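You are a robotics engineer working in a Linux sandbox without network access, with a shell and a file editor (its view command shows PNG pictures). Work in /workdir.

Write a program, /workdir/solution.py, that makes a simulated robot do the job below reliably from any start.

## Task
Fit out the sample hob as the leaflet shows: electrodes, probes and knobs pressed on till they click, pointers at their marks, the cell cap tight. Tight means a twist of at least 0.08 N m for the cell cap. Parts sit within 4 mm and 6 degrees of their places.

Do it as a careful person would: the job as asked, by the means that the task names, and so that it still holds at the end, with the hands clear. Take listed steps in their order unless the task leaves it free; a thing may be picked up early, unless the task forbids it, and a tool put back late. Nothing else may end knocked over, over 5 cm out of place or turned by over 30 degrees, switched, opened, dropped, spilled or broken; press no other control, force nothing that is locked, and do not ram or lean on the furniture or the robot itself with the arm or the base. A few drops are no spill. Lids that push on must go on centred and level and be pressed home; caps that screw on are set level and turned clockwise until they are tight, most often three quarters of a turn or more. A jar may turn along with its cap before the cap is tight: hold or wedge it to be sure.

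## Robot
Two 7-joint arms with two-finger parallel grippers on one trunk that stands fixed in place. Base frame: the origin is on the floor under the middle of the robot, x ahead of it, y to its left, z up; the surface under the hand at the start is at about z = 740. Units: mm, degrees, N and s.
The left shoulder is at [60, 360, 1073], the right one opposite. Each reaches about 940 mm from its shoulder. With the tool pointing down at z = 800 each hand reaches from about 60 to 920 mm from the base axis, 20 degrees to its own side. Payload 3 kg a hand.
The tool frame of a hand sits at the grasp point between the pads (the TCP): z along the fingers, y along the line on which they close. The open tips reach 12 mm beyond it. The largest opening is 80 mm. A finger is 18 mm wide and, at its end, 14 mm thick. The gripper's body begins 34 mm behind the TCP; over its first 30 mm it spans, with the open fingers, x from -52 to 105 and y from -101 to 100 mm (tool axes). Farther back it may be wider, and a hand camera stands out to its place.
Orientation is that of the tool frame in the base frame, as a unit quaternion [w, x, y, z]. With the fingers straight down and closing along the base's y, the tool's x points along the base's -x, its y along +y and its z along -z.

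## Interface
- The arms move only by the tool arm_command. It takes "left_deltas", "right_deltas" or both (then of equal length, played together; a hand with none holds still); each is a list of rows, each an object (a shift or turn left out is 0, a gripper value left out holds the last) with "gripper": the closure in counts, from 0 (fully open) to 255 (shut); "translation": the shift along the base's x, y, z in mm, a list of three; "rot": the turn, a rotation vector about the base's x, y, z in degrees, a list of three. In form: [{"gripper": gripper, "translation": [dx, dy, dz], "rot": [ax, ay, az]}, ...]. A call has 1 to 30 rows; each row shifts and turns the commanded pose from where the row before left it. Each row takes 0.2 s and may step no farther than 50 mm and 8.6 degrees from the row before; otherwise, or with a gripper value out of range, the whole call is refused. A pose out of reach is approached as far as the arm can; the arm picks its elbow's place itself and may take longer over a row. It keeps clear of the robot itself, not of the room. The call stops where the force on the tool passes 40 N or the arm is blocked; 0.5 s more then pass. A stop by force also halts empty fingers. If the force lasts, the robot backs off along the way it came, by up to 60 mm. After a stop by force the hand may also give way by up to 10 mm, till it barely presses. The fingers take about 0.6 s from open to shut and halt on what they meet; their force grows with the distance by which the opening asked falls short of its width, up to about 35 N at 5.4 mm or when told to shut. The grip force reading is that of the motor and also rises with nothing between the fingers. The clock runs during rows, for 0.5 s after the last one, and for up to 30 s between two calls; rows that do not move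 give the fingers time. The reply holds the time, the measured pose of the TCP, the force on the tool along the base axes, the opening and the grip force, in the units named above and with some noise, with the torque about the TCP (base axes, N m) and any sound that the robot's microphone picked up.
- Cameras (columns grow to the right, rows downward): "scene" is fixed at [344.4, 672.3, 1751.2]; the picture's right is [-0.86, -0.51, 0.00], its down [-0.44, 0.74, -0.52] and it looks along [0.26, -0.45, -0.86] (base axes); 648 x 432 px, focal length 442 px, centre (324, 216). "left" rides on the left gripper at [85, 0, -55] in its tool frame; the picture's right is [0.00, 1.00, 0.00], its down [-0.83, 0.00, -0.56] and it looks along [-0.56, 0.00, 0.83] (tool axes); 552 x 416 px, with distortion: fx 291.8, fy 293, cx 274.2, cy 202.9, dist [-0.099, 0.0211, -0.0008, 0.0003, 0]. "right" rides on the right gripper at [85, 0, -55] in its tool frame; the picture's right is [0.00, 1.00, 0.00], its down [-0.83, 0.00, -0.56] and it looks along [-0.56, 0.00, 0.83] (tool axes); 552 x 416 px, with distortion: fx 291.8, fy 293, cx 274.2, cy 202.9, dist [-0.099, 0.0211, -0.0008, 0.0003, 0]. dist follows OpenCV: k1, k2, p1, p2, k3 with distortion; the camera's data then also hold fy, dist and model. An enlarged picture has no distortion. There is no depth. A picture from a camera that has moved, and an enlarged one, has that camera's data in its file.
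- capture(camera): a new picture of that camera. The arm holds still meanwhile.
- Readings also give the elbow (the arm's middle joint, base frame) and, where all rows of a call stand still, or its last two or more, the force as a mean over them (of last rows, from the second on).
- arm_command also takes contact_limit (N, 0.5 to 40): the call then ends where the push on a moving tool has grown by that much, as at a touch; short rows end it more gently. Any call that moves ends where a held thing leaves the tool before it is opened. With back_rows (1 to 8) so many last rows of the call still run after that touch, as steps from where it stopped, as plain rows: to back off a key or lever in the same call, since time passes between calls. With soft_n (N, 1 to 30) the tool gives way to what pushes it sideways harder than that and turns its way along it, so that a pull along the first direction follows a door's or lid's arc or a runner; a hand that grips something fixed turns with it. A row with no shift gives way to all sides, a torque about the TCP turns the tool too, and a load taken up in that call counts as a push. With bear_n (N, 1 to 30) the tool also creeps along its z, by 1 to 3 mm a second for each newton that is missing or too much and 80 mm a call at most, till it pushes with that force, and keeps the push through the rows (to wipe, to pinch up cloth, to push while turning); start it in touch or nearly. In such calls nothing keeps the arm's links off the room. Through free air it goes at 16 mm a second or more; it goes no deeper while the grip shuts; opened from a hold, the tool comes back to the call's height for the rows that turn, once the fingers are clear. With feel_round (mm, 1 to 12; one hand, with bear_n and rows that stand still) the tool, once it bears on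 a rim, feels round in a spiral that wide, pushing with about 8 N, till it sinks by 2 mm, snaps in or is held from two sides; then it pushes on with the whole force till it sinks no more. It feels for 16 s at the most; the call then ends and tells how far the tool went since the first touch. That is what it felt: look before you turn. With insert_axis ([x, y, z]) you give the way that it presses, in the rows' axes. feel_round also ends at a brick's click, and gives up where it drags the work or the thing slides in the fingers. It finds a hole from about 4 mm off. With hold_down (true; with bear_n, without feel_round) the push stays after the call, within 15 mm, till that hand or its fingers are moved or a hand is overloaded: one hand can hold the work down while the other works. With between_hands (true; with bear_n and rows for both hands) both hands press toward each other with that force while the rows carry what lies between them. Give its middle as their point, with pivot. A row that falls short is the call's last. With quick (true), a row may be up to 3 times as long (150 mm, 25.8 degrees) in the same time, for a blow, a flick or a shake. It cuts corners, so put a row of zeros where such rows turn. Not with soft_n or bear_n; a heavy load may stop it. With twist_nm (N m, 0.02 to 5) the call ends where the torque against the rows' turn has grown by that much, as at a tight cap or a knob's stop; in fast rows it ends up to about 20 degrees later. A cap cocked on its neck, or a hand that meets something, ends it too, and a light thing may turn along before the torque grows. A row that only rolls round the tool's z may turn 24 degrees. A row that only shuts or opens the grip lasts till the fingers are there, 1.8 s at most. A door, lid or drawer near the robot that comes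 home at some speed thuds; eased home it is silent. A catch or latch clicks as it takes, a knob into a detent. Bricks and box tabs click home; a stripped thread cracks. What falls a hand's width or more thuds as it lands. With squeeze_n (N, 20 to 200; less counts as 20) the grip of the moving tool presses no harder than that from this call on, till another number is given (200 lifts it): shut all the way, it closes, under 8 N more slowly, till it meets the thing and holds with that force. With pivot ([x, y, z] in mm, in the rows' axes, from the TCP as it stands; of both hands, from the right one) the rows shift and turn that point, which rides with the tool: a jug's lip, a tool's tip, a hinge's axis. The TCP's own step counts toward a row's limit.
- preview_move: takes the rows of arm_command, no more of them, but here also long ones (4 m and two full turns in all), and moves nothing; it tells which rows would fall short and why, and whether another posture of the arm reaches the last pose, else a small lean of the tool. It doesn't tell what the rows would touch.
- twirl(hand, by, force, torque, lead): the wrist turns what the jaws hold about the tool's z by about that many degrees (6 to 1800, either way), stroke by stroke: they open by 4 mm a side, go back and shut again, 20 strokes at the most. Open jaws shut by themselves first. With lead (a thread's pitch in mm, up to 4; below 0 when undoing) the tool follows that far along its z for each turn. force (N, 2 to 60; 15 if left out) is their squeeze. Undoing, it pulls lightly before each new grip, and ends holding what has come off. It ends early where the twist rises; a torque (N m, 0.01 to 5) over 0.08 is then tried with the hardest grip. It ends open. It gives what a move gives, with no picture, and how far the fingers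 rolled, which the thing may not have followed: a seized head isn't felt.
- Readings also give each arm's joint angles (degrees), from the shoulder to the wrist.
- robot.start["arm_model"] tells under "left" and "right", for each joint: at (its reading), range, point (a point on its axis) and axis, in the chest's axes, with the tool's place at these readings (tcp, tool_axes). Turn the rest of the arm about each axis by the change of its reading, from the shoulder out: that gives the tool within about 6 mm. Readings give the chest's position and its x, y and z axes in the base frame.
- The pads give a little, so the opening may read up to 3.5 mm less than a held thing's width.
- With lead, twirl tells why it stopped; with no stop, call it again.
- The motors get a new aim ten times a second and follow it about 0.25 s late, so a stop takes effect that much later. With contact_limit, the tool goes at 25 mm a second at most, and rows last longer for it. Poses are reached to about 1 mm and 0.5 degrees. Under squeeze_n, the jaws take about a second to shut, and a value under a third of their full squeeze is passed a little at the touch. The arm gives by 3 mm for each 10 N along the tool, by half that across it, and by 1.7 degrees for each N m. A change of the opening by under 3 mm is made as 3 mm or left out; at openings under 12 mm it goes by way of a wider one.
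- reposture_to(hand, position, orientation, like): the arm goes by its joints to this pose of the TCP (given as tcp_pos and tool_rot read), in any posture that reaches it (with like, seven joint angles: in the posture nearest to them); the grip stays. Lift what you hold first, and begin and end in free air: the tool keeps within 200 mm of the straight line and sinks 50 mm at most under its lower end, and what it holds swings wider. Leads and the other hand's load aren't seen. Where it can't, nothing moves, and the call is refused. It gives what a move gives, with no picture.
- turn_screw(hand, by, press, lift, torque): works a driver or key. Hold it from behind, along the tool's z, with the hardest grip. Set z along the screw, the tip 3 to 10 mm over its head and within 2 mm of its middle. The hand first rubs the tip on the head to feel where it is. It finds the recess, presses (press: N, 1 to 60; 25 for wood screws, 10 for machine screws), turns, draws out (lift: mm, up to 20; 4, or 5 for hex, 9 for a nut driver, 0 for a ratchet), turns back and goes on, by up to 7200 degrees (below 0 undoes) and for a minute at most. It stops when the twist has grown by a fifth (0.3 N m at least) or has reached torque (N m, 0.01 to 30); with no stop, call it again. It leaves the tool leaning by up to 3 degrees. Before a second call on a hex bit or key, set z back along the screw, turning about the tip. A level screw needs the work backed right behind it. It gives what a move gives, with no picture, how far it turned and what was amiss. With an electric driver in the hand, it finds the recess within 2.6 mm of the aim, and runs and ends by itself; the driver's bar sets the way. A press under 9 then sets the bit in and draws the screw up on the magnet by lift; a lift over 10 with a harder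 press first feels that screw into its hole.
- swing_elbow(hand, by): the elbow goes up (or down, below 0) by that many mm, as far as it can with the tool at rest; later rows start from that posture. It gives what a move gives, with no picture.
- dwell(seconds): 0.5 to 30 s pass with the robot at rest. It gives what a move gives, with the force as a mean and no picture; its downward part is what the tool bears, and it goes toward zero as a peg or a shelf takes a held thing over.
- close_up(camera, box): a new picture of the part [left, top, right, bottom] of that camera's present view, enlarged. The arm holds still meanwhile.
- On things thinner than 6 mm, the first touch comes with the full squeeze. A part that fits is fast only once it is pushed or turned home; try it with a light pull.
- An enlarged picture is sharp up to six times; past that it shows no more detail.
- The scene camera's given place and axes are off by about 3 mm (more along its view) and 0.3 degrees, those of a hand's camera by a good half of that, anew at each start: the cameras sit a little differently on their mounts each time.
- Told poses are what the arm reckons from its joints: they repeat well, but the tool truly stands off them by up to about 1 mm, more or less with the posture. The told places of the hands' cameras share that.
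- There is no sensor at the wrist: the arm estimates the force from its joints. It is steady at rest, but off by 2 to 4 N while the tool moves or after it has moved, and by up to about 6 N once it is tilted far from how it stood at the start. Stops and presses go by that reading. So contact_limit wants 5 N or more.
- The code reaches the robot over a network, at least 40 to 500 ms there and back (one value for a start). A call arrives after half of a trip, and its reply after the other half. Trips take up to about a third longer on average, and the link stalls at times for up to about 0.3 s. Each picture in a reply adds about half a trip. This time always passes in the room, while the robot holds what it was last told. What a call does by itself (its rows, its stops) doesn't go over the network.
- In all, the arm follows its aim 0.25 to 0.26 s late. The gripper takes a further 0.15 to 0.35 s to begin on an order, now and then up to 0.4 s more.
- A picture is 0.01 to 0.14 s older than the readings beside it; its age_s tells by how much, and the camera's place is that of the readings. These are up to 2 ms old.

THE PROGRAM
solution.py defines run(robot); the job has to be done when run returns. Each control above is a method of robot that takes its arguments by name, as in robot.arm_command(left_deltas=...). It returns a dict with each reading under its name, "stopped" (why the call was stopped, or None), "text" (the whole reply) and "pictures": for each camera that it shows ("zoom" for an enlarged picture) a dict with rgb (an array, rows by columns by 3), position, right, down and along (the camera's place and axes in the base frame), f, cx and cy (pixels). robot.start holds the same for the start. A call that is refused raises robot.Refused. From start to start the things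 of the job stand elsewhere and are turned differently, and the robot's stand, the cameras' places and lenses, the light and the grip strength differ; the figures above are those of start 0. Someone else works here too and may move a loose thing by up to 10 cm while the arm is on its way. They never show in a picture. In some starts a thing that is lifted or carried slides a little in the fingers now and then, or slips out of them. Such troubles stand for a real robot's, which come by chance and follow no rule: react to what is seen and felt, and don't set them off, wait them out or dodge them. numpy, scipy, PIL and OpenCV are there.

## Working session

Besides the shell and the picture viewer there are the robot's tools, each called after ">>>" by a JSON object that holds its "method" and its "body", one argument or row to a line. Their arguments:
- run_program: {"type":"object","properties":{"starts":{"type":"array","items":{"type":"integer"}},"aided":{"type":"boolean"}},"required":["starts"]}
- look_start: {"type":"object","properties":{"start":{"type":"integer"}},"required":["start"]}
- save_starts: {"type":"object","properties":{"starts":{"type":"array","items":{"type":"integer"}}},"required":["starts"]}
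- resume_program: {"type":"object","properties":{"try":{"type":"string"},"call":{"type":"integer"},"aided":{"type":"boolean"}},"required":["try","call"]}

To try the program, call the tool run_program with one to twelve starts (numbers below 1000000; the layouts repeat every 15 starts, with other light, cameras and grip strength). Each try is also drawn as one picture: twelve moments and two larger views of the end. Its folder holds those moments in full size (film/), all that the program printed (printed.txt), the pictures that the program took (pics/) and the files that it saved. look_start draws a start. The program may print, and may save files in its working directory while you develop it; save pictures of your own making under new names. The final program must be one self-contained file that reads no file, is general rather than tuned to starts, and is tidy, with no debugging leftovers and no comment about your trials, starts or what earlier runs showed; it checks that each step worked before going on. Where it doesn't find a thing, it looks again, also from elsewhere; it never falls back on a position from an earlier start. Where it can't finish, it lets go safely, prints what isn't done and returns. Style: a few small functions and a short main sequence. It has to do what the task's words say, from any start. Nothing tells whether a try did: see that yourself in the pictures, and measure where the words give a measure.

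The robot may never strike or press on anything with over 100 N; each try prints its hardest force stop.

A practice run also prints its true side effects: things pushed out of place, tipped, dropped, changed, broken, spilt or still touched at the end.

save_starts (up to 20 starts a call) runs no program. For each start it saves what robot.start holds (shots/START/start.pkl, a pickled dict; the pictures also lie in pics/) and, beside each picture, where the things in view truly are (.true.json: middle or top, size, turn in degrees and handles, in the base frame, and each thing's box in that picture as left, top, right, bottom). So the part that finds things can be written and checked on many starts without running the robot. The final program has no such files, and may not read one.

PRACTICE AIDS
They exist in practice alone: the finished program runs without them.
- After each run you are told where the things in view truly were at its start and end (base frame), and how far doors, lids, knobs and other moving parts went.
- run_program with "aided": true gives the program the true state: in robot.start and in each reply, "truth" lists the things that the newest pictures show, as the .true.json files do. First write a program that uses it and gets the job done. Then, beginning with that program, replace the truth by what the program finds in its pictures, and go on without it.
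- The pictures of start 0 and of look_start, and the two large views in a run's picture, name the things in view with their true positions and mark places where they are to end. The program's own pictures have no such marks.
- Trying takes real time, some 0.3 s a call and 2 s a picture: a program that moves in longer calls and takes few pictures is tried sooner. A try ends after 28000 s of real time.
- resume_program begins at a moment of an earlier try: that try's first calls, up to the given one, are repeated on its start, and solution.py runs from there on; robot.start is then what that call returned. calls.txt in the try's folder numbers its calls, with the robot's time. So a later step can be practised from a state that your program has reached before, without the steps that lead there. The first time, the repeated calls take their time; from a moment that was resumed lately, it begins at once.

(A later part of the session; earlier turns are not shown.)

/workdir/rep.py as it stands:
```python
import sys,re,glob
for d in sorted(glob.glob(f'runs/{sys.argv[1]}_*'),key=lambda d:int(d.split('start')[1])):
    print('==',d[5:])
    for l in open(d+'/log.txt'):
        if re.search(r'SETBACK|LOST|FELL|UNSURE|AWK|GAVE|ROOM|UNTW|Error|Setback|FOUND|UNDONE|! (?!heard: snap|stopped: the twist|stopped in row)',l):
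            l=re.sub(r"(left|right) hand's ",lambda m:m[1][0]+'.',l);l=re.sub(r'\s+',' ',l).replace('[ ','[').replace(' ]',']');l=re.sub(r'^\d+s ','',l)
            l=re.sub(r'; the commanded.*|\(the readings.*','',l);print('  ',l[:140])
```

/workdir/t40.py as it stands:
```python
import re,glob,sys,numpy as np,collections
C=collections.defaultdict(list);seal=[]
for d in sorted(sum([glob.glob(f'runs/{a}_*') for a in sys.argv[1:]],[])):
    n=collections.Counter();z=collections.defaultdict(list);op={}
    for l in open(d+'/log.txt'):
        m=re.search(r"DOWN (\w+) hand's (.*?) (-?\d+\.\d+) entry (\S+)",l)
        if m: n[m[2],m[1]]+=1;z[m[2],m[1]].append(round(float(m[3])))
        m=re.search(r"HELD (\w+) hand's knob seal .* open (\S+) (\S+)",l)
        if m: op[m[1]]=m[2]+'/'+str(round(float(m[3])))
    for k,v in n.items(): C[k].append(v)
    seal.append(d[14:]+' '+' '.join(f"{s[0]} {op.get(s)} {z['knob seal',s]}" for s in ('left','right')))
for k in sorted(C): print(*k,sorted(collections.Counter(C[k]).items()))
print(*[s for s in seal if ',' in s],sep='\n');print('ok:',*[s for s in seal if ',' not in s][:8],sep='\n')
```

```bash
cd /workdir && rm -rf src_035 && cp -r src src_035; python rep.py 035 | grep -v "fingers rolled\|strokes" | cut -c1-125; python t40.py 035 | grep -v "^[0-9ok]" | grep "), ("; sq() { sed -E "s/(left|right) hand's //g; s/  +/ /g; s/\[ /[/g; s/ \]/]/g; s/^[0-9]+s //" | cut -c1-110; }; awk '/left hand.s centre cap/{p=1} /crown/{if(p)exit} p' runs/035_start89/log.txt | grep -v "HELD\|PRESS" | sq | head -50
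```

```text
== 035_start88
   c147 p31 ROOM l.centre cap 45.58 ["l.knob"] [np.float64(18.088519258951713)] 
== 035_start89
   c169 p36 SETBACK l.crown stopped in row 18 (left hand): the held thing left the tool
   c180 p37 SETBACK l.crown the l.crown isn't where it was 
   c234 p61 UNTWIST [140.2 -38.8 -133.8 98.7 -38.3 42.6 -71.9] 
   c300 p93 SETBACK l.crown can't find the l.crown 
   c472 p141 SETBACK l.knob seal the fingers didn't close on the l.knob seal 
   c539 p159 UNTWIST [96.2 -36.5 -107.4 112.3 -39.9 61.9 -49.] 
== 035_start90
== 035_start91
== 035_start92
== 035_start93
== 035_start94
   c219 p50 SETBACK l.flame ring stopped in row 2 (left hand): the held thing left the tool
   c220 p50 FELL l.flame ring [701.7 589. 759.5] 
   c266 p62 SETBACK r.pan support the fingers met something above the r.pan support 
== 035_start95
   c137 p28 SETBACK l.drip pan the fingers met something above the l.drip pan 
   c343 p80 ! heard: thud 
   c343 p80 SETBACK r.knob seal stopped in row 10 (right hand): the held thing left the tool
   c347 p80 FELL r.knob seal [658.7 -98.9 837.] 
== 035_start96
   c167 p35 SETBACK l.crown the fingers didn't close on the l.crown 
   c317 p72 SETBACK l.cell cap the cell cap isn't tight yet 
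   c328 p72 SETBACK l.cell cap the cell cap isn't tight yet 
   c339 p72 SETBACK l.cell cap the cell cap isn't tight yet 
   c350 p72 SETBACK l.cell cap the cell cap isn't tight yet 
   c361 p72 SETBACK l.cell cap the cell cap isn't tight yet 
== 035_start97
   c167 p35 SETBACK l.crown the fingers didn't close on the l.crown 
   c338 p78 SETBACK l.knob seal the l.knob seal doesn't go in 
   c342 p78 FELL l.knob seal [589.6 570. 763.4] 
== 035_start98
== 035_start99
cell cap left [(1, 7), (2, 2), (3, 2), (4, 1)]
c146 p31 LOC centre cap [-2.3 -0.6 0.] 0.98
c146 p31 PLAN centre cap [618.3 273.3 740.] 3.15 [618.3 273.3 755.5 -180. 0. 0.] 40 left
c154 p32 DOWN centre cap -0.06 entry 12.0 [0.2 -0. -0.1 -0.3 0.2 0.1] [-1.6 -1.2 2.]
c158 p33 SEAT centre cap [0.1 -0.1 0.] 0.72 [0.3 -0.1 0.4] 0.19 0.74 0
```

```bash
cd /workdir; ls; wc -l src/*; cat src/f_job.py
```

```text
__pycache__
build.sh
cl.py
dev.py
ed1.py
ed2.py
ed3.py
ed4.py
ed5.py
ed6.py
exp1.py
lg.py
lib0.py
lib1.py
m.png
m1.py
m2.png
m2.py
m3.png
m3.py
m4.py
m5.py
m6.py
m7.py
mc.pkl
mc.py
meas.py
mock.py
montage.py
o0.txt
o1.txt
off.py
opt.py
pics
prof.py
rep.py
res.sh
runs
shots
show.py
sol_031.py
sol_keep.py
solution.py
src
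src_016
src_019
src_027
src_030
src_031
src_035
start0
sub.py
t1.py
t10.py
t11.py
t12.py
t13.py
t14.py
t15.py
t16.py
t17.py
t18.py
t19.py
t2.py
t20.pkl
t20.py
t21.py
t22.py
t23.py
t24.py
t25.py
t26.py
t27.pkl
t27.py
t28.py
t29.pkl
t29.py
t3.py
t30.py
t31.py
t32.py
t33.py
t34.py
t35.pkl
t35.py
t36.py
t37.py
t38.py
t39.pkl
t39.py
t4.py
t40.py
t41.py
t5.py
t6.py
t9.py
tab.py
x_drop.py
x_rods.py
x_slip.py
  173 src/a_head.py
  247 src/b_vision.py
  167 src/c_arm.py
  338 src/d_bench.py
  244 src/e_find.py
  358 src/f_job.py
   46 src/z_dev.py
 1573 total


# ------------------------------------------------------------------ handling a part

def locate(part, view):
    """Measures a part that stands upright near its known place."""
    shape, guesses, part.lost = part.shape, [part.place], True
    if not shape.slender:
        places = part.place + grid(span(20, 2), span(20, 2), [0])
        place, score = peak(match_colour(view, shape.colour, colour_pattern(shape), places), places, 10)
        if score < .5:
            raise Setback(f"the {part} isn't where it was")
        guesses.append(place)
    fit = max((measure(view, shape, guess, 7) for guess in guesses), key=lambda fit: fit.quality)
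    note("LOC", part, fit.place - part.place, fit.quality)
    if fit.quality < .35:
        raise Setback(f"can't measure the {part}")
    if part.slot is not None and np.linalg.norm(fit.place - part.slot) < 10:
        part.slot = fit.place
    part.place, part.axes, part.lost = fit.place, marked_axes(view, shape, fit.place), False


def backed_off(pose):
    return shifted(pose, -75 * axes_of(pose)[:, 2])


def approach(bench, part, goal):
    """Takes the open hand to a part and measures it.  Returns the plan for gripping it."""
    arm = part.arm
    call_up(bench, arm)
    plan = Plan() if part.lost else plan_grip(bench, part, goal)
    if plan.pose is None:
        track_down(bench, part)
        plan = plan_grip(bench, part, goal)
    for _ in range(3):
        if part.lost or plan.pose is None:
            break
        before, pose = part.place, backed_off(plan.pose)
        if bench.hob.hides(part, pose):
            pose = vantage(arm, part.middle, 160 + part.shape.radius, 30, 180)
        locate(part, look_from(bench, arm, pose, part.outline(16)))
        plan = plan_grip(bench, part, goal)
        if np.linalg.norm(part.place - before) < 10:
            break
    return plan


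def pick_up(bench, arm, part, plan):
    hold, pose = HOLDS[part.shape], plan.pose
    if pose is None:
        raise Setback(f"no room or reach for gripping the {part}")
    note("PLAN", part, part.place, plan.cost, pose, plan.opening, arm.side)
    lift = part.outline()[:, 2].max() + 8 - arm.points(pose, plan.opening)[:, 2].min()
    travel(bench, arm, raised(pose, max(0, lift)), opening=plan.opening)
    arm.lower(pose, step=10)
    upright, part.lost = tilt_of(part.axes) < 55, True
    if arm.pose[2] > pose[2] + 2.5:
        raise Setback(f"the fingers met something above the {part}")
    arm.grip(hold.squeeze)
    if not arm.holds(hold.width if upright else None):
        raise Setback(f"the fingers didn't close on the {part}")
    arm.load, arm.clicked = Load(arm, part, arm.pose), False
    arm.load.square_up()
    if upright and not bench.hob.hides(part, arm.pose):
        measure_load(arm)
    arm.rise(20, 10)


def fetch(bench, part, goal):
    """Picks a part up for taking it to goal.  One that has fallen over is first stood up."""
    for _ in range(5):
        plan = approach(bench, part, goal)
        if plan.pose is not None or not part.shape.small:
            return pick_up(bench, part.arm, part, plan)
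        arm = bench.other(part.arm)
        if not part.shape.slender or (plan := plan_rescue(bench, arm, part)).cost > 12:
            arm, plan = part.arm, plan_rescue(bench, part.arm, part)
        call_up(bench, arm)
        pick_up(bench, arm, part, plan)
        stand_aside(bench, arm)
    raise Setback(f"can't stand the {part} up")


def measure_load(arm):
    """Measures how the part has slid and swung between the pads; slender ones go by touch."""
    arm.load.square_up()
    pose, held = arm.pose, arm.load.at(arm.pose)
    shape, tool = held.shape, axes_of(pose)
    if shape.slender:
        return
    view, soft = arm.look(held.outline(12)), shape is SEAL
    squash = tool @ np.diag([1.018, .955, 1] if soft else [1, 1, 1]) @ tool.T
    pads, slides, guesses = pose[:3] + 8 * tool[:, 2], grid(span(8, 1), [0], span(8, 1)) @ tool.T, []
    for swing in span(24, 2 if shape.radius > 40 else 4):
        turn = rotation(swing * tool[:, 1])
        places, axes = pads + turn @ (held.place - pads) + slides, squash @ turn @ held.axes
        scores = match_edges(view, shape, places, .7, axes)
        scores *= 1 - np.hypot(np.linalg.norm(slides, axis=1) / 50, swing / 150)
        guesses.append((scores.max(), places[scores.argmax()], axes))
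    _, place, axes = best_of(guesses, 1)[0]
    fit = fit_shape([view], shape, [place], axes, (1.5, 1.5, 1.5, 2, .02 if soft else .01), 2)
    fit.axes = Rotation.from_matrix(np.linalg.solve(squash, fit.axes)).as_matrix()
    # Blur and squash make a thing look a little bigger, and so nearer, than it is.
    sight = (view.eye - fit.place) / np.linalg.norm(view.eye - fit.place)
    fit.place -= sight * np.clip((fit.place - held.place) @ sight, *((-3, 3) if soft else (0, 1)))
    note("HELD", arm.load.part, (fit.place - held.place) @ tool, Rotation.from_matrix(fit.axes @ held.axes.T).as_rotvec(True) @ tool, fit.quality, "open", arm.opening, arm.reading("gripper_force"))
    if fit.quality > .45:
        if shape is KNOB:
            with suppress(Setback):
                fit.axes = marked_axes(view, shape, fit.place, fit.axes)
        arm.load.set(fit, pose)


def lower_into(arm, pose, entry, drop):
    """Lowers the load to pose, slowly past the mouth of its seat.  Returns whether it went in."""
    shape = arm.load.part.shape
    arm.go(raised(pose, entry + 6), step=10)
    beyond = 10 if shape.slender else min(2, HOLDS[shape].low - 1)
    arm.lower(raised(pose, entry + 2), raised(pose, entry - 6), raised(pose, -beyond), step=(2, 1.5, 3))
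    note("DOWN", arm.load.part, arm.pose[2] - pose[2], "entry", entry, arm.pose - pose, arm.reading("wrist_force"))
    if HOLDS[shape].snug and arm.pose[2] > pose[2] + drop and not arm.feel_in():
        return False
    return arm.clicked or arm.pose[2] < pose[2] + drop


def press_home(arm, force):
    """Presses straight down on the part in the hand till it clicks.  Returns whether it did."""
    for extra in (0, 3, 6):
        with suppress(Setback):
            arm.go(raised(arm.pose, -30), step=1, contact_limit=force + extra)
        note("PRESS", arm.pose, arm.reading("wrist_force"), arm.clicked)
        if not arm.holds():
            raise Setback(f"the {arm.load.part} left the fingers")
        if arm.clicked or arm.load.part.shape.slender and not arm.feel_in():
            break
    return arm.clicked


def set_down(bench, arm, goal, drop, click=0):
    """Lowers the part in the hand to within drop of goal and, with click, presses it home.
    Tries around goal where it doesn't go in."""
    load, relief = arm.load, bench.relief(arm.load.part)
    for offset in [np.zeros(3)] * 2 + list(polar(1.3, np.array([0, 180, 90, 270]))):
        plan = plan_release(load, goal, goal.shape.turns(5), relief, arm.pose)
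        if plan.pose is None:
            break
        entry, axes = max(10, -headroom(bench, arm, plan.pose, 1)), load.at(plan.pose).axes
        travel(bench, arm, raised(plan.pose, entry + 14), rest=2)
        measure_load(arm)
        pose = load.pose_for(goal.place + axes_of(plan.pose) @ offset * [1, 1, 0], axes)
        free = pose_cost(arm, raised(pose, 4), arm.opening, relief) < np.inf
        if free and lower_into(arm, pose, entry, drop) and (not click or press_home(arm, click)):
            return
    raise Setback(f"the {load.part} doesn't go in")


def let_go(arm, goal):
    part, hold = arm.load.part, HOLDS[goal.shape]
    opening = max(arm.opening, hold.width) + hold.release
    arm.load, part.place, part.axes, part.lost = None, goal.place, goal.axes, tilt_of(goal.axes) > 12
    with suppress(Setback):
        arm.grip(opening)
    if arm.opening < opening - 2:
        arm.rise(1, 1)
        arm.grip(opening)
    arm.rise(30)


def check_seat(bench, part):
    """Looks whether a part sits in its seat; where that is in doubt, from two more sides."""
    shape, seat, arm = part.shape, part.seat, part.arm
    view = look_from(bench, arm, backed_off(raised(arm.pose, -30)), seat.outline(10))
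    level = measure(view, shape, seat.place, 3)
    fit = fit_shape([view], shape, [level.place], np.eye(3), (2, 2, 2, 2, .01))
    note("SEAT", part, level.place - seat.place, level.quality, fit.place - seat.place, tilt_of(fit.axes), fit.quality, 0)
    with suppress(Setback):
        part.place, part.axes = fit.place, marked_axes(view, shape, fit.place, fit.axes)
        if fit.quality > .48 and part.sits():
            part.place, part.axes = level.place, seat.axes
            return
    part.place, part.axes, part.lost = seat.place, seat.axes, True
    track_down(bench, part)
    if not part.sits():
        raise Setback(f"the {part} doesn't sit right")


def stand_aside(bench, arm):
    """Puts the part in the hand back in the rack, or on a free patch: as upright as the hand
    can turn it; a slender one that can't be stood is laid with its top towards the other arm."""
    load, part = arm.load, arm.load.part
    for slot in bench.slots_for(part):
        try:
            set_down(bench, arm, Thing(part.shape, slot), 4)
            part.slot = slot
            return let_go(arm, Thing(part.shape, slot))
        except Setback:
            if not (arm.load and arm.holds()):
                raise
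    place, relief, axes = bench.spare_place(part), bench.relief(part), load.at(arm.pose).axes
    ways = [(tilt, range(0, 360, 15)) for tilt in range(0, 181, 5)]
    if part.shape.slender:
        turns = bearing(bench.other(part.arm).shoulder - place) - bearing(axes[:, 2]) + span(16, 8)
        ways = ways[:part.shape is CELL] + [(90, turns)] + ways[18::-1]
    for tilt, turns in ways:
        goal = Thing(part.shape, place, leaning(tilt - tilt_of(axes), bearing(axes[:, 2])) @ axes)
        goal.place = 2 * place - [*goal.middle[:2], goal.outline()[:, 2].min()]
        plan = plan_release(load, goal, turns, relief, arm.pose)
        if plan.cost < 70:
            note("ASIDE", part, place, tilt_of(axes), "->", tilt, plan.cost, plan.pose)
            goal = load.at(plan.pose)
            travel(bench, arm, raised(plan.pose, 20))
            arm.lower(raised(plan.pose, -2), step=3)
            return let_go(arm, goal)
    raise Setback(f"no room for standing the {part} aside")


def free_hand(bench, arm):
    """After a setback, stands the part in the hand aside, or notes where it fell, and lifts the hand."""
    with suppress(Setback):
        arm.play([{}] * 3)
    with suppress(Setback):
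        if arm.load and arm.holds():
            arm.rise(15)
            return stand_aside(bench, arm)
    with suppress(Setback):
        if arm.load and arm.holds():
            arm.lower(raised(arm.pose, bench.table - arm.load.at(arm.pose).place[2]), step=5)
    if arm.load:
        part, held, arm.load = arm.load.part, arm.load.at(arm.pose), None
        part.place, part.axes, part.lost = bench.floor(held.place[None])[0], np.eye(3), True
        note("FELL", part, held.place)
    with suppress(Setback):
        arm.grip(min(80, arm.opening + 12))
    with suppress(Setback):
        arm.rise(45 if arm.pose[2] < 950 else 15)


# ------------------------------------------------------------------ the job

def make_room(bench, part):
    """Where a part is hemmed in, stands the neighbour aside that is most in the way."""
    cost = 0 if part.lost else plan_grip(bench, part, part.seat).cost
    neighbours = [other for other in bench.parts() if other is not part and other.slot is None and
                  not other.seated and near(other.place, [part.place], 70 + other.shape.radius)]
    if cost > 40 and neighbours:
        costs = [plan_grip(bench, part, part.seat, [other]).cost for other in neighbours]
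        note("ROOM", part, cost, [str(other) for other in neighbours], costs)
        if min(costs) < cost - 20:
            other = neighbours[np.argmin(costs)]
            fetch(bench, other, other)
            stand_aside(bench, other.arm)


def fit_part(bench, part):
    if part.lost:
        look_round(bench, part)
    make_room(bench, part)
    fetch(bench, part, part.seat)
    set_down(bench, part.arm, part.seat, HOLDS[part.shape].drop, HOLDS[part.shape].click)
    let_go(part.arm, part.seat)
    if not part.shape.slender:
        check_seat(bench, part)
    part.seated = part.shape is not CELL_CAP


def push_strokes(bench, cap, cell, way, length):
    """The two ends of the handiest stroke in which the foot of the held cell pushes the cap."""
    arm, relief = cell.arm, bench.relief(cap, cell)
    strokes = [[pose_at(cap.place + way * along + [2, 0, z], heading, tilt, 180, arm.load.place)
                for along in (-28, length - 23)]
               for z, heading, tilt in product((8, 11), (10, 0, -10), range(12, 40, 2))]
    costs = [sum(pose_cost(arm, pose, 14, relief) for pose in stroke) for stroke in strokes]
    note("PUSH", cap.place, min(costs), strokes[np.argmin(costs)][0])
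    if np.isinf(min(costs)):
        raise Setback("can't get behind the cell cap")
    return strokes[np.argmin(costs)]


def push_into_reach(bench, cap, cell):
    """Where the hand can't get at the cap behind the hob, pushes it out along the hob's
    back with the foot of the cell, and stands the cell back in the rack."""
    arm, goal = cell.arm, bench.hob.point(163, 360, -HOB_HEIGHT)

    def awkward():
        x, y, _ = (cap.place - goal) @ spun(bench.hob.yaw)
        return x > -50 and y < -12

    if cap.lost:
        track_down(bench, cap)
    if not awkward():
        return
    fetch(bench, cell, Thing(CELL, cell.slot))
    travel(bench, arm, pose_at(cap.place + [0, -20, 75], 0, 28, 180, arm.load.place), rest=2)
    for _ in range(12):
        locate(cap, arm.look(cap.outline(20)))
        if not awkward():
            break
        way = (goal - cap.place) * [1, 1, 0]
        way, length = way / np.linalg.norm(way), min(32, np.linalg.norm(way))
        start, end = push_strokes(bench, cap, cell, way, length)
        if arm.pose[2] > start[2] + 20:
            travel(bench, arm, raised(start, 35))
            arm.go(start, step=10, contact_limit=10)
        else:
            arm.go(start, step=10, rest=1)
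        arm.go(end, shifted(end, -6 * way), step=6, rest=2)
        cap.place = cap.place + way * length
    arm.rise(60)
    stand_aside(bench, arm)


def screw_on(bench, cap):
    """Turns the cap, which sits on its neck, till it is tight and has sunk by its thread."""
    arm, pose = cap.arm, pose_at(cap.place + [0, 0, 14 + TIP])
    travel(bench, arm, raised(pose, 25), opening=48)
    arm.lower(pose, step=10)
    arm.grip(0)
    arm.reply = arm.ask("twirl", hand=arm.side, by=1440, force=20, torque=.15, lead=2)
    note("TWIRL", arm.pose, arm.reply["stopped"])
    if "torque asked" not in (arm.reply["stopped"] or ""):
        raise Setback("the cell cap isn't tight yet")
    arm.rise(30)
    cap.offset = [0, 0, 2.5]
    check_seat(bench, cap)
    cap.seated = True


def persist(bench, job, *parts):
    """Does a job, starting over after each setback."""
    for tries_left in reversed(range(5)):
        try:
            return job(bench, *parts)
        except (Setback, ValueError) as trouble:
            print(f"Setback: {trouble}.")
            note("SETBACK", *parts, trouble)
            bench.setbacks += 1
            for arm in bench.arms:
                free_hand(bench, arm)
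            if not tries_left:
                raise Setback(trouble) from None


def run(robot):
    bench = Bench([Arm(robot, "left"), Arm(robot, "right")])
    with suppress(Setback):
        persist(bench, survey)
        persist(bench, push_into_reach, *bench.parts(CELL_CAP), *bench.parts(CELL))
        for shapes in LEAFLET:
            parts = bench.parts(*shapes)
            for part in sorted(parts, key=lambda part: (part.arm.pose[2] > 970, part.arm.side)):
                persist(bench, fit_part, part)
                if part.shape is CELL_CAP:
                    persist(bench, screw_on, part)
    for arm in bench.arms:
        with suppress(Setback):
            park(bench, arm)
    undone = [str(part) for part in bench.parts() if not part.seated] if bench.hob else ["everything"]
    print("Not done: " + ", ".join(undone) + "." if undone else "The hob is fitted out.")
```

```bash
cd /workdir; cat src/a_head.py src/c_arm.py
```

```text
"""Fits out the sample hob, step by step in the order of its leaflet.

Lengths are in mm and angles in degrees.  A hand pose is the array (x, y, z, yaw, lean x,
lean y); its lean points the way that the fingertips stand off the vertical.  The place of
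a thing is the middle of its foot.
"""
from contextlib import suppress
from dataclasses import KW_ONLY, dataclass, field
from functools import cached_property
from itertools import groupby, product

import cv2
import numpy as np
from scipy.ndimage import map_coordinates, uniform_filter1d
from scipy.optimize import least_squares
from scipy.spatial.transform import Rotation


class Setback(Exception):
    """A step didn't go as planned."""


# ------------------------------------------------------------------ geometry

def polar(radius, angle, z=0.0):
    a = np.radians(angle)
    return np.stack(np.broadcast_arrays(radius * np.cos(a), radius * np.sin(a), z), -1)


def bearing(vector):
    return np.degrees(np.arctan2(vector[1], vector[0]))


def wrap(angle, period=360):
    return (angle + period / 2) % period - period / 2


def grid(*axes):
    return np.stack(np.meshgrid(*axes, indexing="ij"), -1).reshape(-1, len(axes)).astype(float)


def span(half, step):
    return np.arange(-(half // step), half // step + 1) * step


def rotation(vector):
    return Rotation.from_rotvec(vector, degrees=True).as_matrix()


def spun(yaw):
    return rotation([0, 0, yaw])


def axes_of(pose):
    return rotation([pose[5], -pose[4], 0]) @ spun(pose[3]) @ np.diag([-1, 1, -1])


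def pose_at(point, heading=0, tilt=0, spin=0, tool_point=(0, 0, 0)):
    """The pose that has tool_point at point and leans by tilt towards heading."""
    pose = np.r_[point, heading + spin, polar(tilt, heading)[:2]].astype(float)
    pose[:3] -= axes_of(pose) @ tool_point
    return pose


def pose_from(point, axes):
    lean = polar(np.degrees(np.arccos(min(1, -axes[2, 2]))), bearing(axes[:, 2]))[:2]
    yaw = -bearing((axes_of(np.r_[0, 0, 0, 0, lean]).T @ axes)[:, 0])
    return np.r_[point, yaw, lean]


def tipped(pose, turn, about):
    return pose_from(about + turn @ (pose[:3] - about), turn @ axes_of(pose))


def tilt_of(axes):
    return np.degrees(np.arccos(np.clip(axes[2, 2], -1, 1)))


def leaning(tilt, heading):
    """The turn that takes an upright thing's top towards heading."""
    return rotation(polar(tilt, heading + 90))


def angle_between(a, b):
    return np.degrees(np.arctan2(np.linalg.norm(np.cross(a, b)), a @ b))


def near(point, places, within=9):
    """Whether a point lies straight over or under one of the places."""
    return any(np.hypot(*(point - place)[:2]) < within for place in places)


def shifted(pose, by):
    return pose + np.r_[by, 0, 0, 0]


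def raised(pose, by):
    return shifted(pose, (0, 0, by))


# ------------------------------------------------------------------ the hob and its parts

@dataclass(eq=False)
class Shape:
    """A turned shape; its profile of (radius, height) runs anticlockwise.  Stripes tell the
    colours at some heights, marks where its pointer or arms are."""
    name: str
    colour: str
    profile: list
    stripes: dict = None
    marks: list = ()
    mark_colour: str = ""
    period: int = 0

    def __post_init__(self):
        self.profile = np.array(self.profile, float)
        self.radius, self.height = self.profile.max(0)
        self.bore = self.profile[:, 0].min()
        self.small, self.slender = self.radius < 30, self.height > 3 * self.radius
        self.stripes = {colour: self.rings(heights, .4 * (self.bore - self.radius), 45) for colour, heights
                        in (self.stripes or {self.colour: [self.height / 2]}).items()}
        section = np.zeros((int(self.height * 4) + 3, int(self.radius * 4) + 3), np.uint8)
        cv2.fillPoly(section, [np.int32(self.profile * 4 + .5)], 1)
        self.section = cv2.erode(section, np.ones((3, 3), np.uint8)) > 0
        self.tops = (section * np.arange(len(section))[:, None]).max(0) / 4

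    def contains(self, points):
        r = np.minimum(np.hypot(points[..., 0], points[..., 1]) * 4 + .5, len(self.tops) - 1)
        z = np.clip(points[..., 2] * 4 + .5, -1, len(self.section) - 1)
        return self.section[np.floor(z).astype(int), r.astype(int)]

    def rings(self, heights, margin=0, step=15):
        return polar(self.radius + margin, *grid(np.arange(0, 360, step), heights).T)

    def turns(self, step):
        """The turns about its axis after which the shape still fits its seat."""
        return range(0, 360, self.period or step)

    def attitudes(self, step):
        """The ways that the shape may lie after a fall, that many degrees apart."""
        steepest = 135 if self.slender else 180 if self.height > self.radius else 90 if self.small else 45
        for tilt in np.arange(0, steepest + 1, step):
            count = max(1, round(360 * np.sin(np.radians(tilt)) / step))
            yield from (leaning(tilt, 360 * i / count) for i in range(count))


ROD = [(0, 0), (2.2, 0), (2.5, 8.5), (5.45, 8.5), (5.45, 12.6), (5.45, 36.1)]
PROBE = Shape("flame probe", "copper", ROD + [(2.9, 36.1), (1.8, 43), (0, 43)],
              {"copper": [16, 24, 33], "brass": [10.5]})
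ELECTRODE = Shape("electrode", "light", ROD + [(1.1, 36.1), (.6, 43), (0, 43)],
                  {"light": [16, 24, 33], "brass": [10.5]})
CENTRE_CAP = Shape("centre cap", "gold", [(9.5, 0), (14, 0), (14, 15), (13, 16), (0, 16), (0, 12), (9.5, 12)])
PAN = Shape("drip pan", "light", [(40, 0), (70, 0), (70, 14.4), (67.3, 14.4), (67.3, 3), (40, 3)])
CROWN = Shape("crown", "light", [(29.3, 0), (33, 0), (33, 7), (44, 7), (44, 19), (32, 19),
                                 (32, 26), (29.3, 26)])
RING = Shape("flame ring", "gold", [(35.5, 0), (45, 0), (45, 12.8), (33.8, 12.8), (33.8, 1.7)])
SUPPORT = Shape("pan support", "dark", [(71.6, 0), (78.3, 0), (78.3, 10.4), (71.6, 10.4)],
                marks=[(r, 58) for r in (49, 56, 63, 70, 75)], mark_colour="dark", period=90)
CELL = Shape("cell", "copper", [(0, 0), (7, 0), (7, 33.3), (7, 47.4), (2.6, 47.4), (2.6, 50), (0, 50)],
             {"blue": [12, 19], "copper": [37, 44]})
CELL_CAP = Shape("cell cap", "red", [(12, 0), (16, 0), (16, 26), (15, 27), (0, 27), (0, 24), (12, 24)])
SEAL = Shape("knob seal", "light", [(4.7, 0), (22, 0), (22, 6), (5.5, 6), (4.7, 5)])
KNOB = Shape("knob", "dark", [(5, 0), (18, 0), (18, 21), (16, 23), (0, 23), (0, 14), (4.3, 14)],
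             marks=[(r, 23) for r in (10, 12, 14, 16)], mark_colour="warm", period=360)
BURNER = Shape("burner", "dark", [(0, 0), (39, 0), (39, 12), (34, 12), (34, .3), (9, .3),
                                  (9, 33), (8, 34), (0, 34)])
NECK = Shape("neck", "dark", [(7.6, 0), (11.5, 0), (11.5, 12), (7.6, 12)])
ROD_HOLDER = Shape("holder", "light", [(0, 0), (8, 0), (8, 12), (0, 12)])
CELL_HOLDER = Shape("holder", "light", [(0, 0), (12, 0), (12, 16), (0, 16)])
SHAFT = Shape("shaft", "gold", [(0, 0), (4, 0), (4, 20), (3, 21), (0, 21)])

LEAFLET = [(PROBE, ELECTRODE), (CENTRE_CAP, PAN), (CROWN,), (RING,), (SUPPORT,), (CELL,),
           (CELL_CAP,), (SEAL,), (KNOB,)]


# ------------------------------------------------------------------ the arms

TIP = 12.5
FULL_STRETCH = 717


def block(xs, ys, zs, step=10):
    """Points on the faces of a block."""
    points = grid(*(np.linspace(a, b, 2 + int(abs(b - a) / step)) for a, b in (xs, ys, zs)))
    return points[((points == points.min(0)) | (points == points.max(0))).any(1)]


PAD = grid(span(9, 1), [0], np.arange(-5, TIP + .1, .5))
FINGER = np.vstack([block((-9, 9), (0, 14), (-5, TIP), 5), block((-10, 10), (10, 26), (-30, -20))])
PALM = np.vstack([block((-22, 22), (-103, 103), (-100, -32)), block((-55, -30), (-18, 18), (-82, -42)),
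                  block((30, 114), (-14, 14), (-84, -46)), block((-45, 45), (-45, 45), (-150, -100), 30)])
WRIST = np.array([(x, y, -np.sqrt(60 ** 2 - x * x)) for x, y in grid(span(50, 25), span(130, 13))])


class Arm:
    def __init__(self, robot, side):
        self.robot, self.side, self.reply = robot, side, robot.start
        self.sign = 1 if side == "left" else -1
        self.shoulder = np.array([60, 360 * self.sign, 1073])
        self.mount, self.mat, self.load, self.clicked = np.zeros(6), None, None, False

    def reading(self, name):
        return np.array(self.reply[f"{self.side}_{name}"], float)

    @property
    def pose(self):
        axes = Rotation.from_quat(np.roll(self.reading("tool_rot"), -1)).as_matrix()
        return self.unwound(pose_from(self.reading("tcp_pos"), axes))

    @property
    def opening(self):
        return float(self.reading("opening"))

    def wrist_turn(self, pose):
        """How far the last joint stands from the middle of its range in that pose."""
        return wrap(pose[3] - bearing(pose[:3] - self.shoulder) + 45 * self.sign)

    def unwound(self, pose):
        yaw = self.wrist_turn(pose) + bearing(pose[:3] - self.shoulder) - 45 * self.sign
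        return np.r_[pose[:3], yaw, pose[4:]]

    def wrist(self, pose):
        """The middle of the wrist in that pose, and the axis that it bends about."""
        along = axes_of(pose)[:, 2]
        across = np.cross(along, pose[:3] - self.shoulder)
        across /= np.linalg.norm(across)
        return pose[:3] - 207 * along - 88 * np.cross(across, along), across

    def stretch(self, pose):
        return np.linalg.norm(self.wrist(pose)[0] - self.shoulder)

    def reaches(self, pose):
        """Whether the arm gets to a pose with its elbow up and its wrist within its ranges."""
        way, stretch = self.wrist(pose)[0] - self.shoulder, self.stretch(pose)
        if stretch > FULL_STRETCH or abs(self.wrist_turn(pose)) > 148:
            return False
        forearm = angle_between(way, [0, 0, 1]) + np.degrees(np.arccos(stretch / 786 + 60.6 / stretch))
        outwards, sideways, _ = np.r_[pose[4:], 0] @ spun(bearing(way))
        return forearm + outwards < 197 and abs(sideways) < 32

    def points(self, pose, opening):
        """Points on the outside of the fingers, the hand and the wrist."""
        finger = FINGER + [0, opening / 2, 0]
        hand = np.vstack([PALM, finger, finger * [1, -1, 1]]) @ axes_of(pose).T + pose[:3]
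        middle, across = self.wrist(pose)
        return np.vstack([hand, middle + WRIST @ [np.cross(across, [0, 0, 1]), across, [0, 0, 1]]])

    def holds(self, width=None):
        """Whether the pads press on something, and on something of that width if it is given."""
        fits = width is None or width - 9 < self.opening < width + 3
        return fits and self.opening > 1 and self.reading("gripper_force") > 4

    def ask(self, control, **arguments):
        try:
            return getattr(self.robot, control)(**arguments)
        except self.robot.Refused as refusal:
            raise Setback(f"{control} was refused: {refusal}") from None

    def play(self, rows, **guard):
        """Plays rows.  Returns whether a touch ended them."""
        self.reply = self.ask("arm_command", **{f"{self.side}_deltas": rows}, **guard)
        self.clicked |= "snap" in self.reply["text"]
        stopped = self.reply["stopped"]
        if stopped and "as much as was asked" not in stopped and "feel_round" not in guard:
            raise Setback(stopped)
        return bool(stopped)

    def go(self, *poses, step=45, rest=0, opening=None, **guard):
        """Moves from the measured pose through the poses.  Returns whether a touch ended that."""
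        path = [self.pose]
        for pose, stride in zip(map(self.unwound, poses), np.broadcast_to(step, len(poses))):
            change = pose - path[-1]
            count = max(np.linalg.norm(change[:3]) / stride, np.linalg.norm(change[3:]) / 7)
            path += list(np.linspace(path[-1], pose, int(np.ceil(count - .01)) + 1)[1:])
        path += [path[-1]] * rest
        for first in range(0, len(path) - 1, 30):
            leg = path[first:first + 31]
            rows = [{"translation": (b - a)[:3].tolist(),
                     "rot": Rotation.from_matrix(axes_of(b) @ axes_of(a).T).as_rotvec(True).tolist()}
                    for a, b in zip(leg, leg[1:])]
            if opening is not None:
                rows[0]["gripper"] = round(255 * (1 - opening / 80))
            if self.play(rows, **guard):
                return True
        if "out of reach" in self.reply["text"] and np.linalg.norm(self.pose - path[-1]) > 5:
            raise Setback("a pose was out of reach")
        return False

    def rise(self, by, step=15):
        self.play([{"translation": [0, 0, step]}] * round(by / step))

    def lower(self, *poses, step):
        """Moves through the poses, but only as far as a touch."""
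        return self.go(*poses, step=step, contact_limit=6 if self.stretch(poses[-1]) < 708 else 10)

    def feel_in(self):
        """Feels round till the held part sinks into its seat.  Returns False if it slid off."""
        before = self.pose
        self.play([{}] * 2, bear_n=12, feel_round=3, insert_axis=[0, 0, -1])
        note("FELT", self.pose - before, self.reading("wrist_force"), (self.reply["stopped"] or "")[-70:-45])
        return near(self.pose, [before], 5)

    def grip(self, opening):
        self.play([{"gripper": round(255 * (1 - opening / 80))}])

    def untwist(self):
        """Brings the elbow back over the arm where the shoulder has wound up."""
        joints = self.reading("joint angles")
        if max(abs(joints[0]) - 30, abs(joints[2])) > 65:
            note("UNTWIST", joints)
            self.go(np.r_[self.pose[:2], 1020, self.pose[3:]])
            with suppress(Setback):
                self.reply = self.ask(
                    "reposture_to", hand=self.side, position=self.reading("tcp_pos").tolist(),
                    orientation=self.reading("tool_rot").tolist(),
                    like=[0, abs(joints[1]), 0, joints[3], 0, *joints[5:]])

    def look(self, points=None):
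        """A picture of the hand's camera; with points, an enlarged one that holds them."""
        if points is None:
            picture = self.ask("capture", camera=self.side)["pictures"][self.side]
        else:
            picture = self.ask("close_up", camera=self.side, box=self.box_round(points))["pictures"]["zoom"]
        view = View(picture, self.pose, self.opening, self.mount, self.mat)
        self.mat = view.mat
        return view

    def box_round(self, points):
        camera, pose = self.robot.start["pictures"][self.side], self.pose
        size = np.array(camera["rgb"].shape[1::-1])
        q = (points - camera_of(pose)) @ axes_of(pose) @ CAMERA_AXES.T
        uv = q[:, :2] / np.maximum(q[:, 2:], 20) * camera["f"] + [camera["cx"], camera["cy"]]
        half = size / 2 * np.clip((np.ptp(uv, axis=0) / size).max(), .2, .999)
        middle = np.clip((uv.min(0) + uv.max(0)) / 2, half + .1, size - half - .1)
        return np.r_[middle - half, middle + half].tolist()


def camera_pose(point, distance, heading, tilt, spin):
    """The pose from which the hand's camera has point in its middle."""
    return pose_at(point, heading, tilt, spin, CAMERA_AT + distance * CAMERA_AXES[2])
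```

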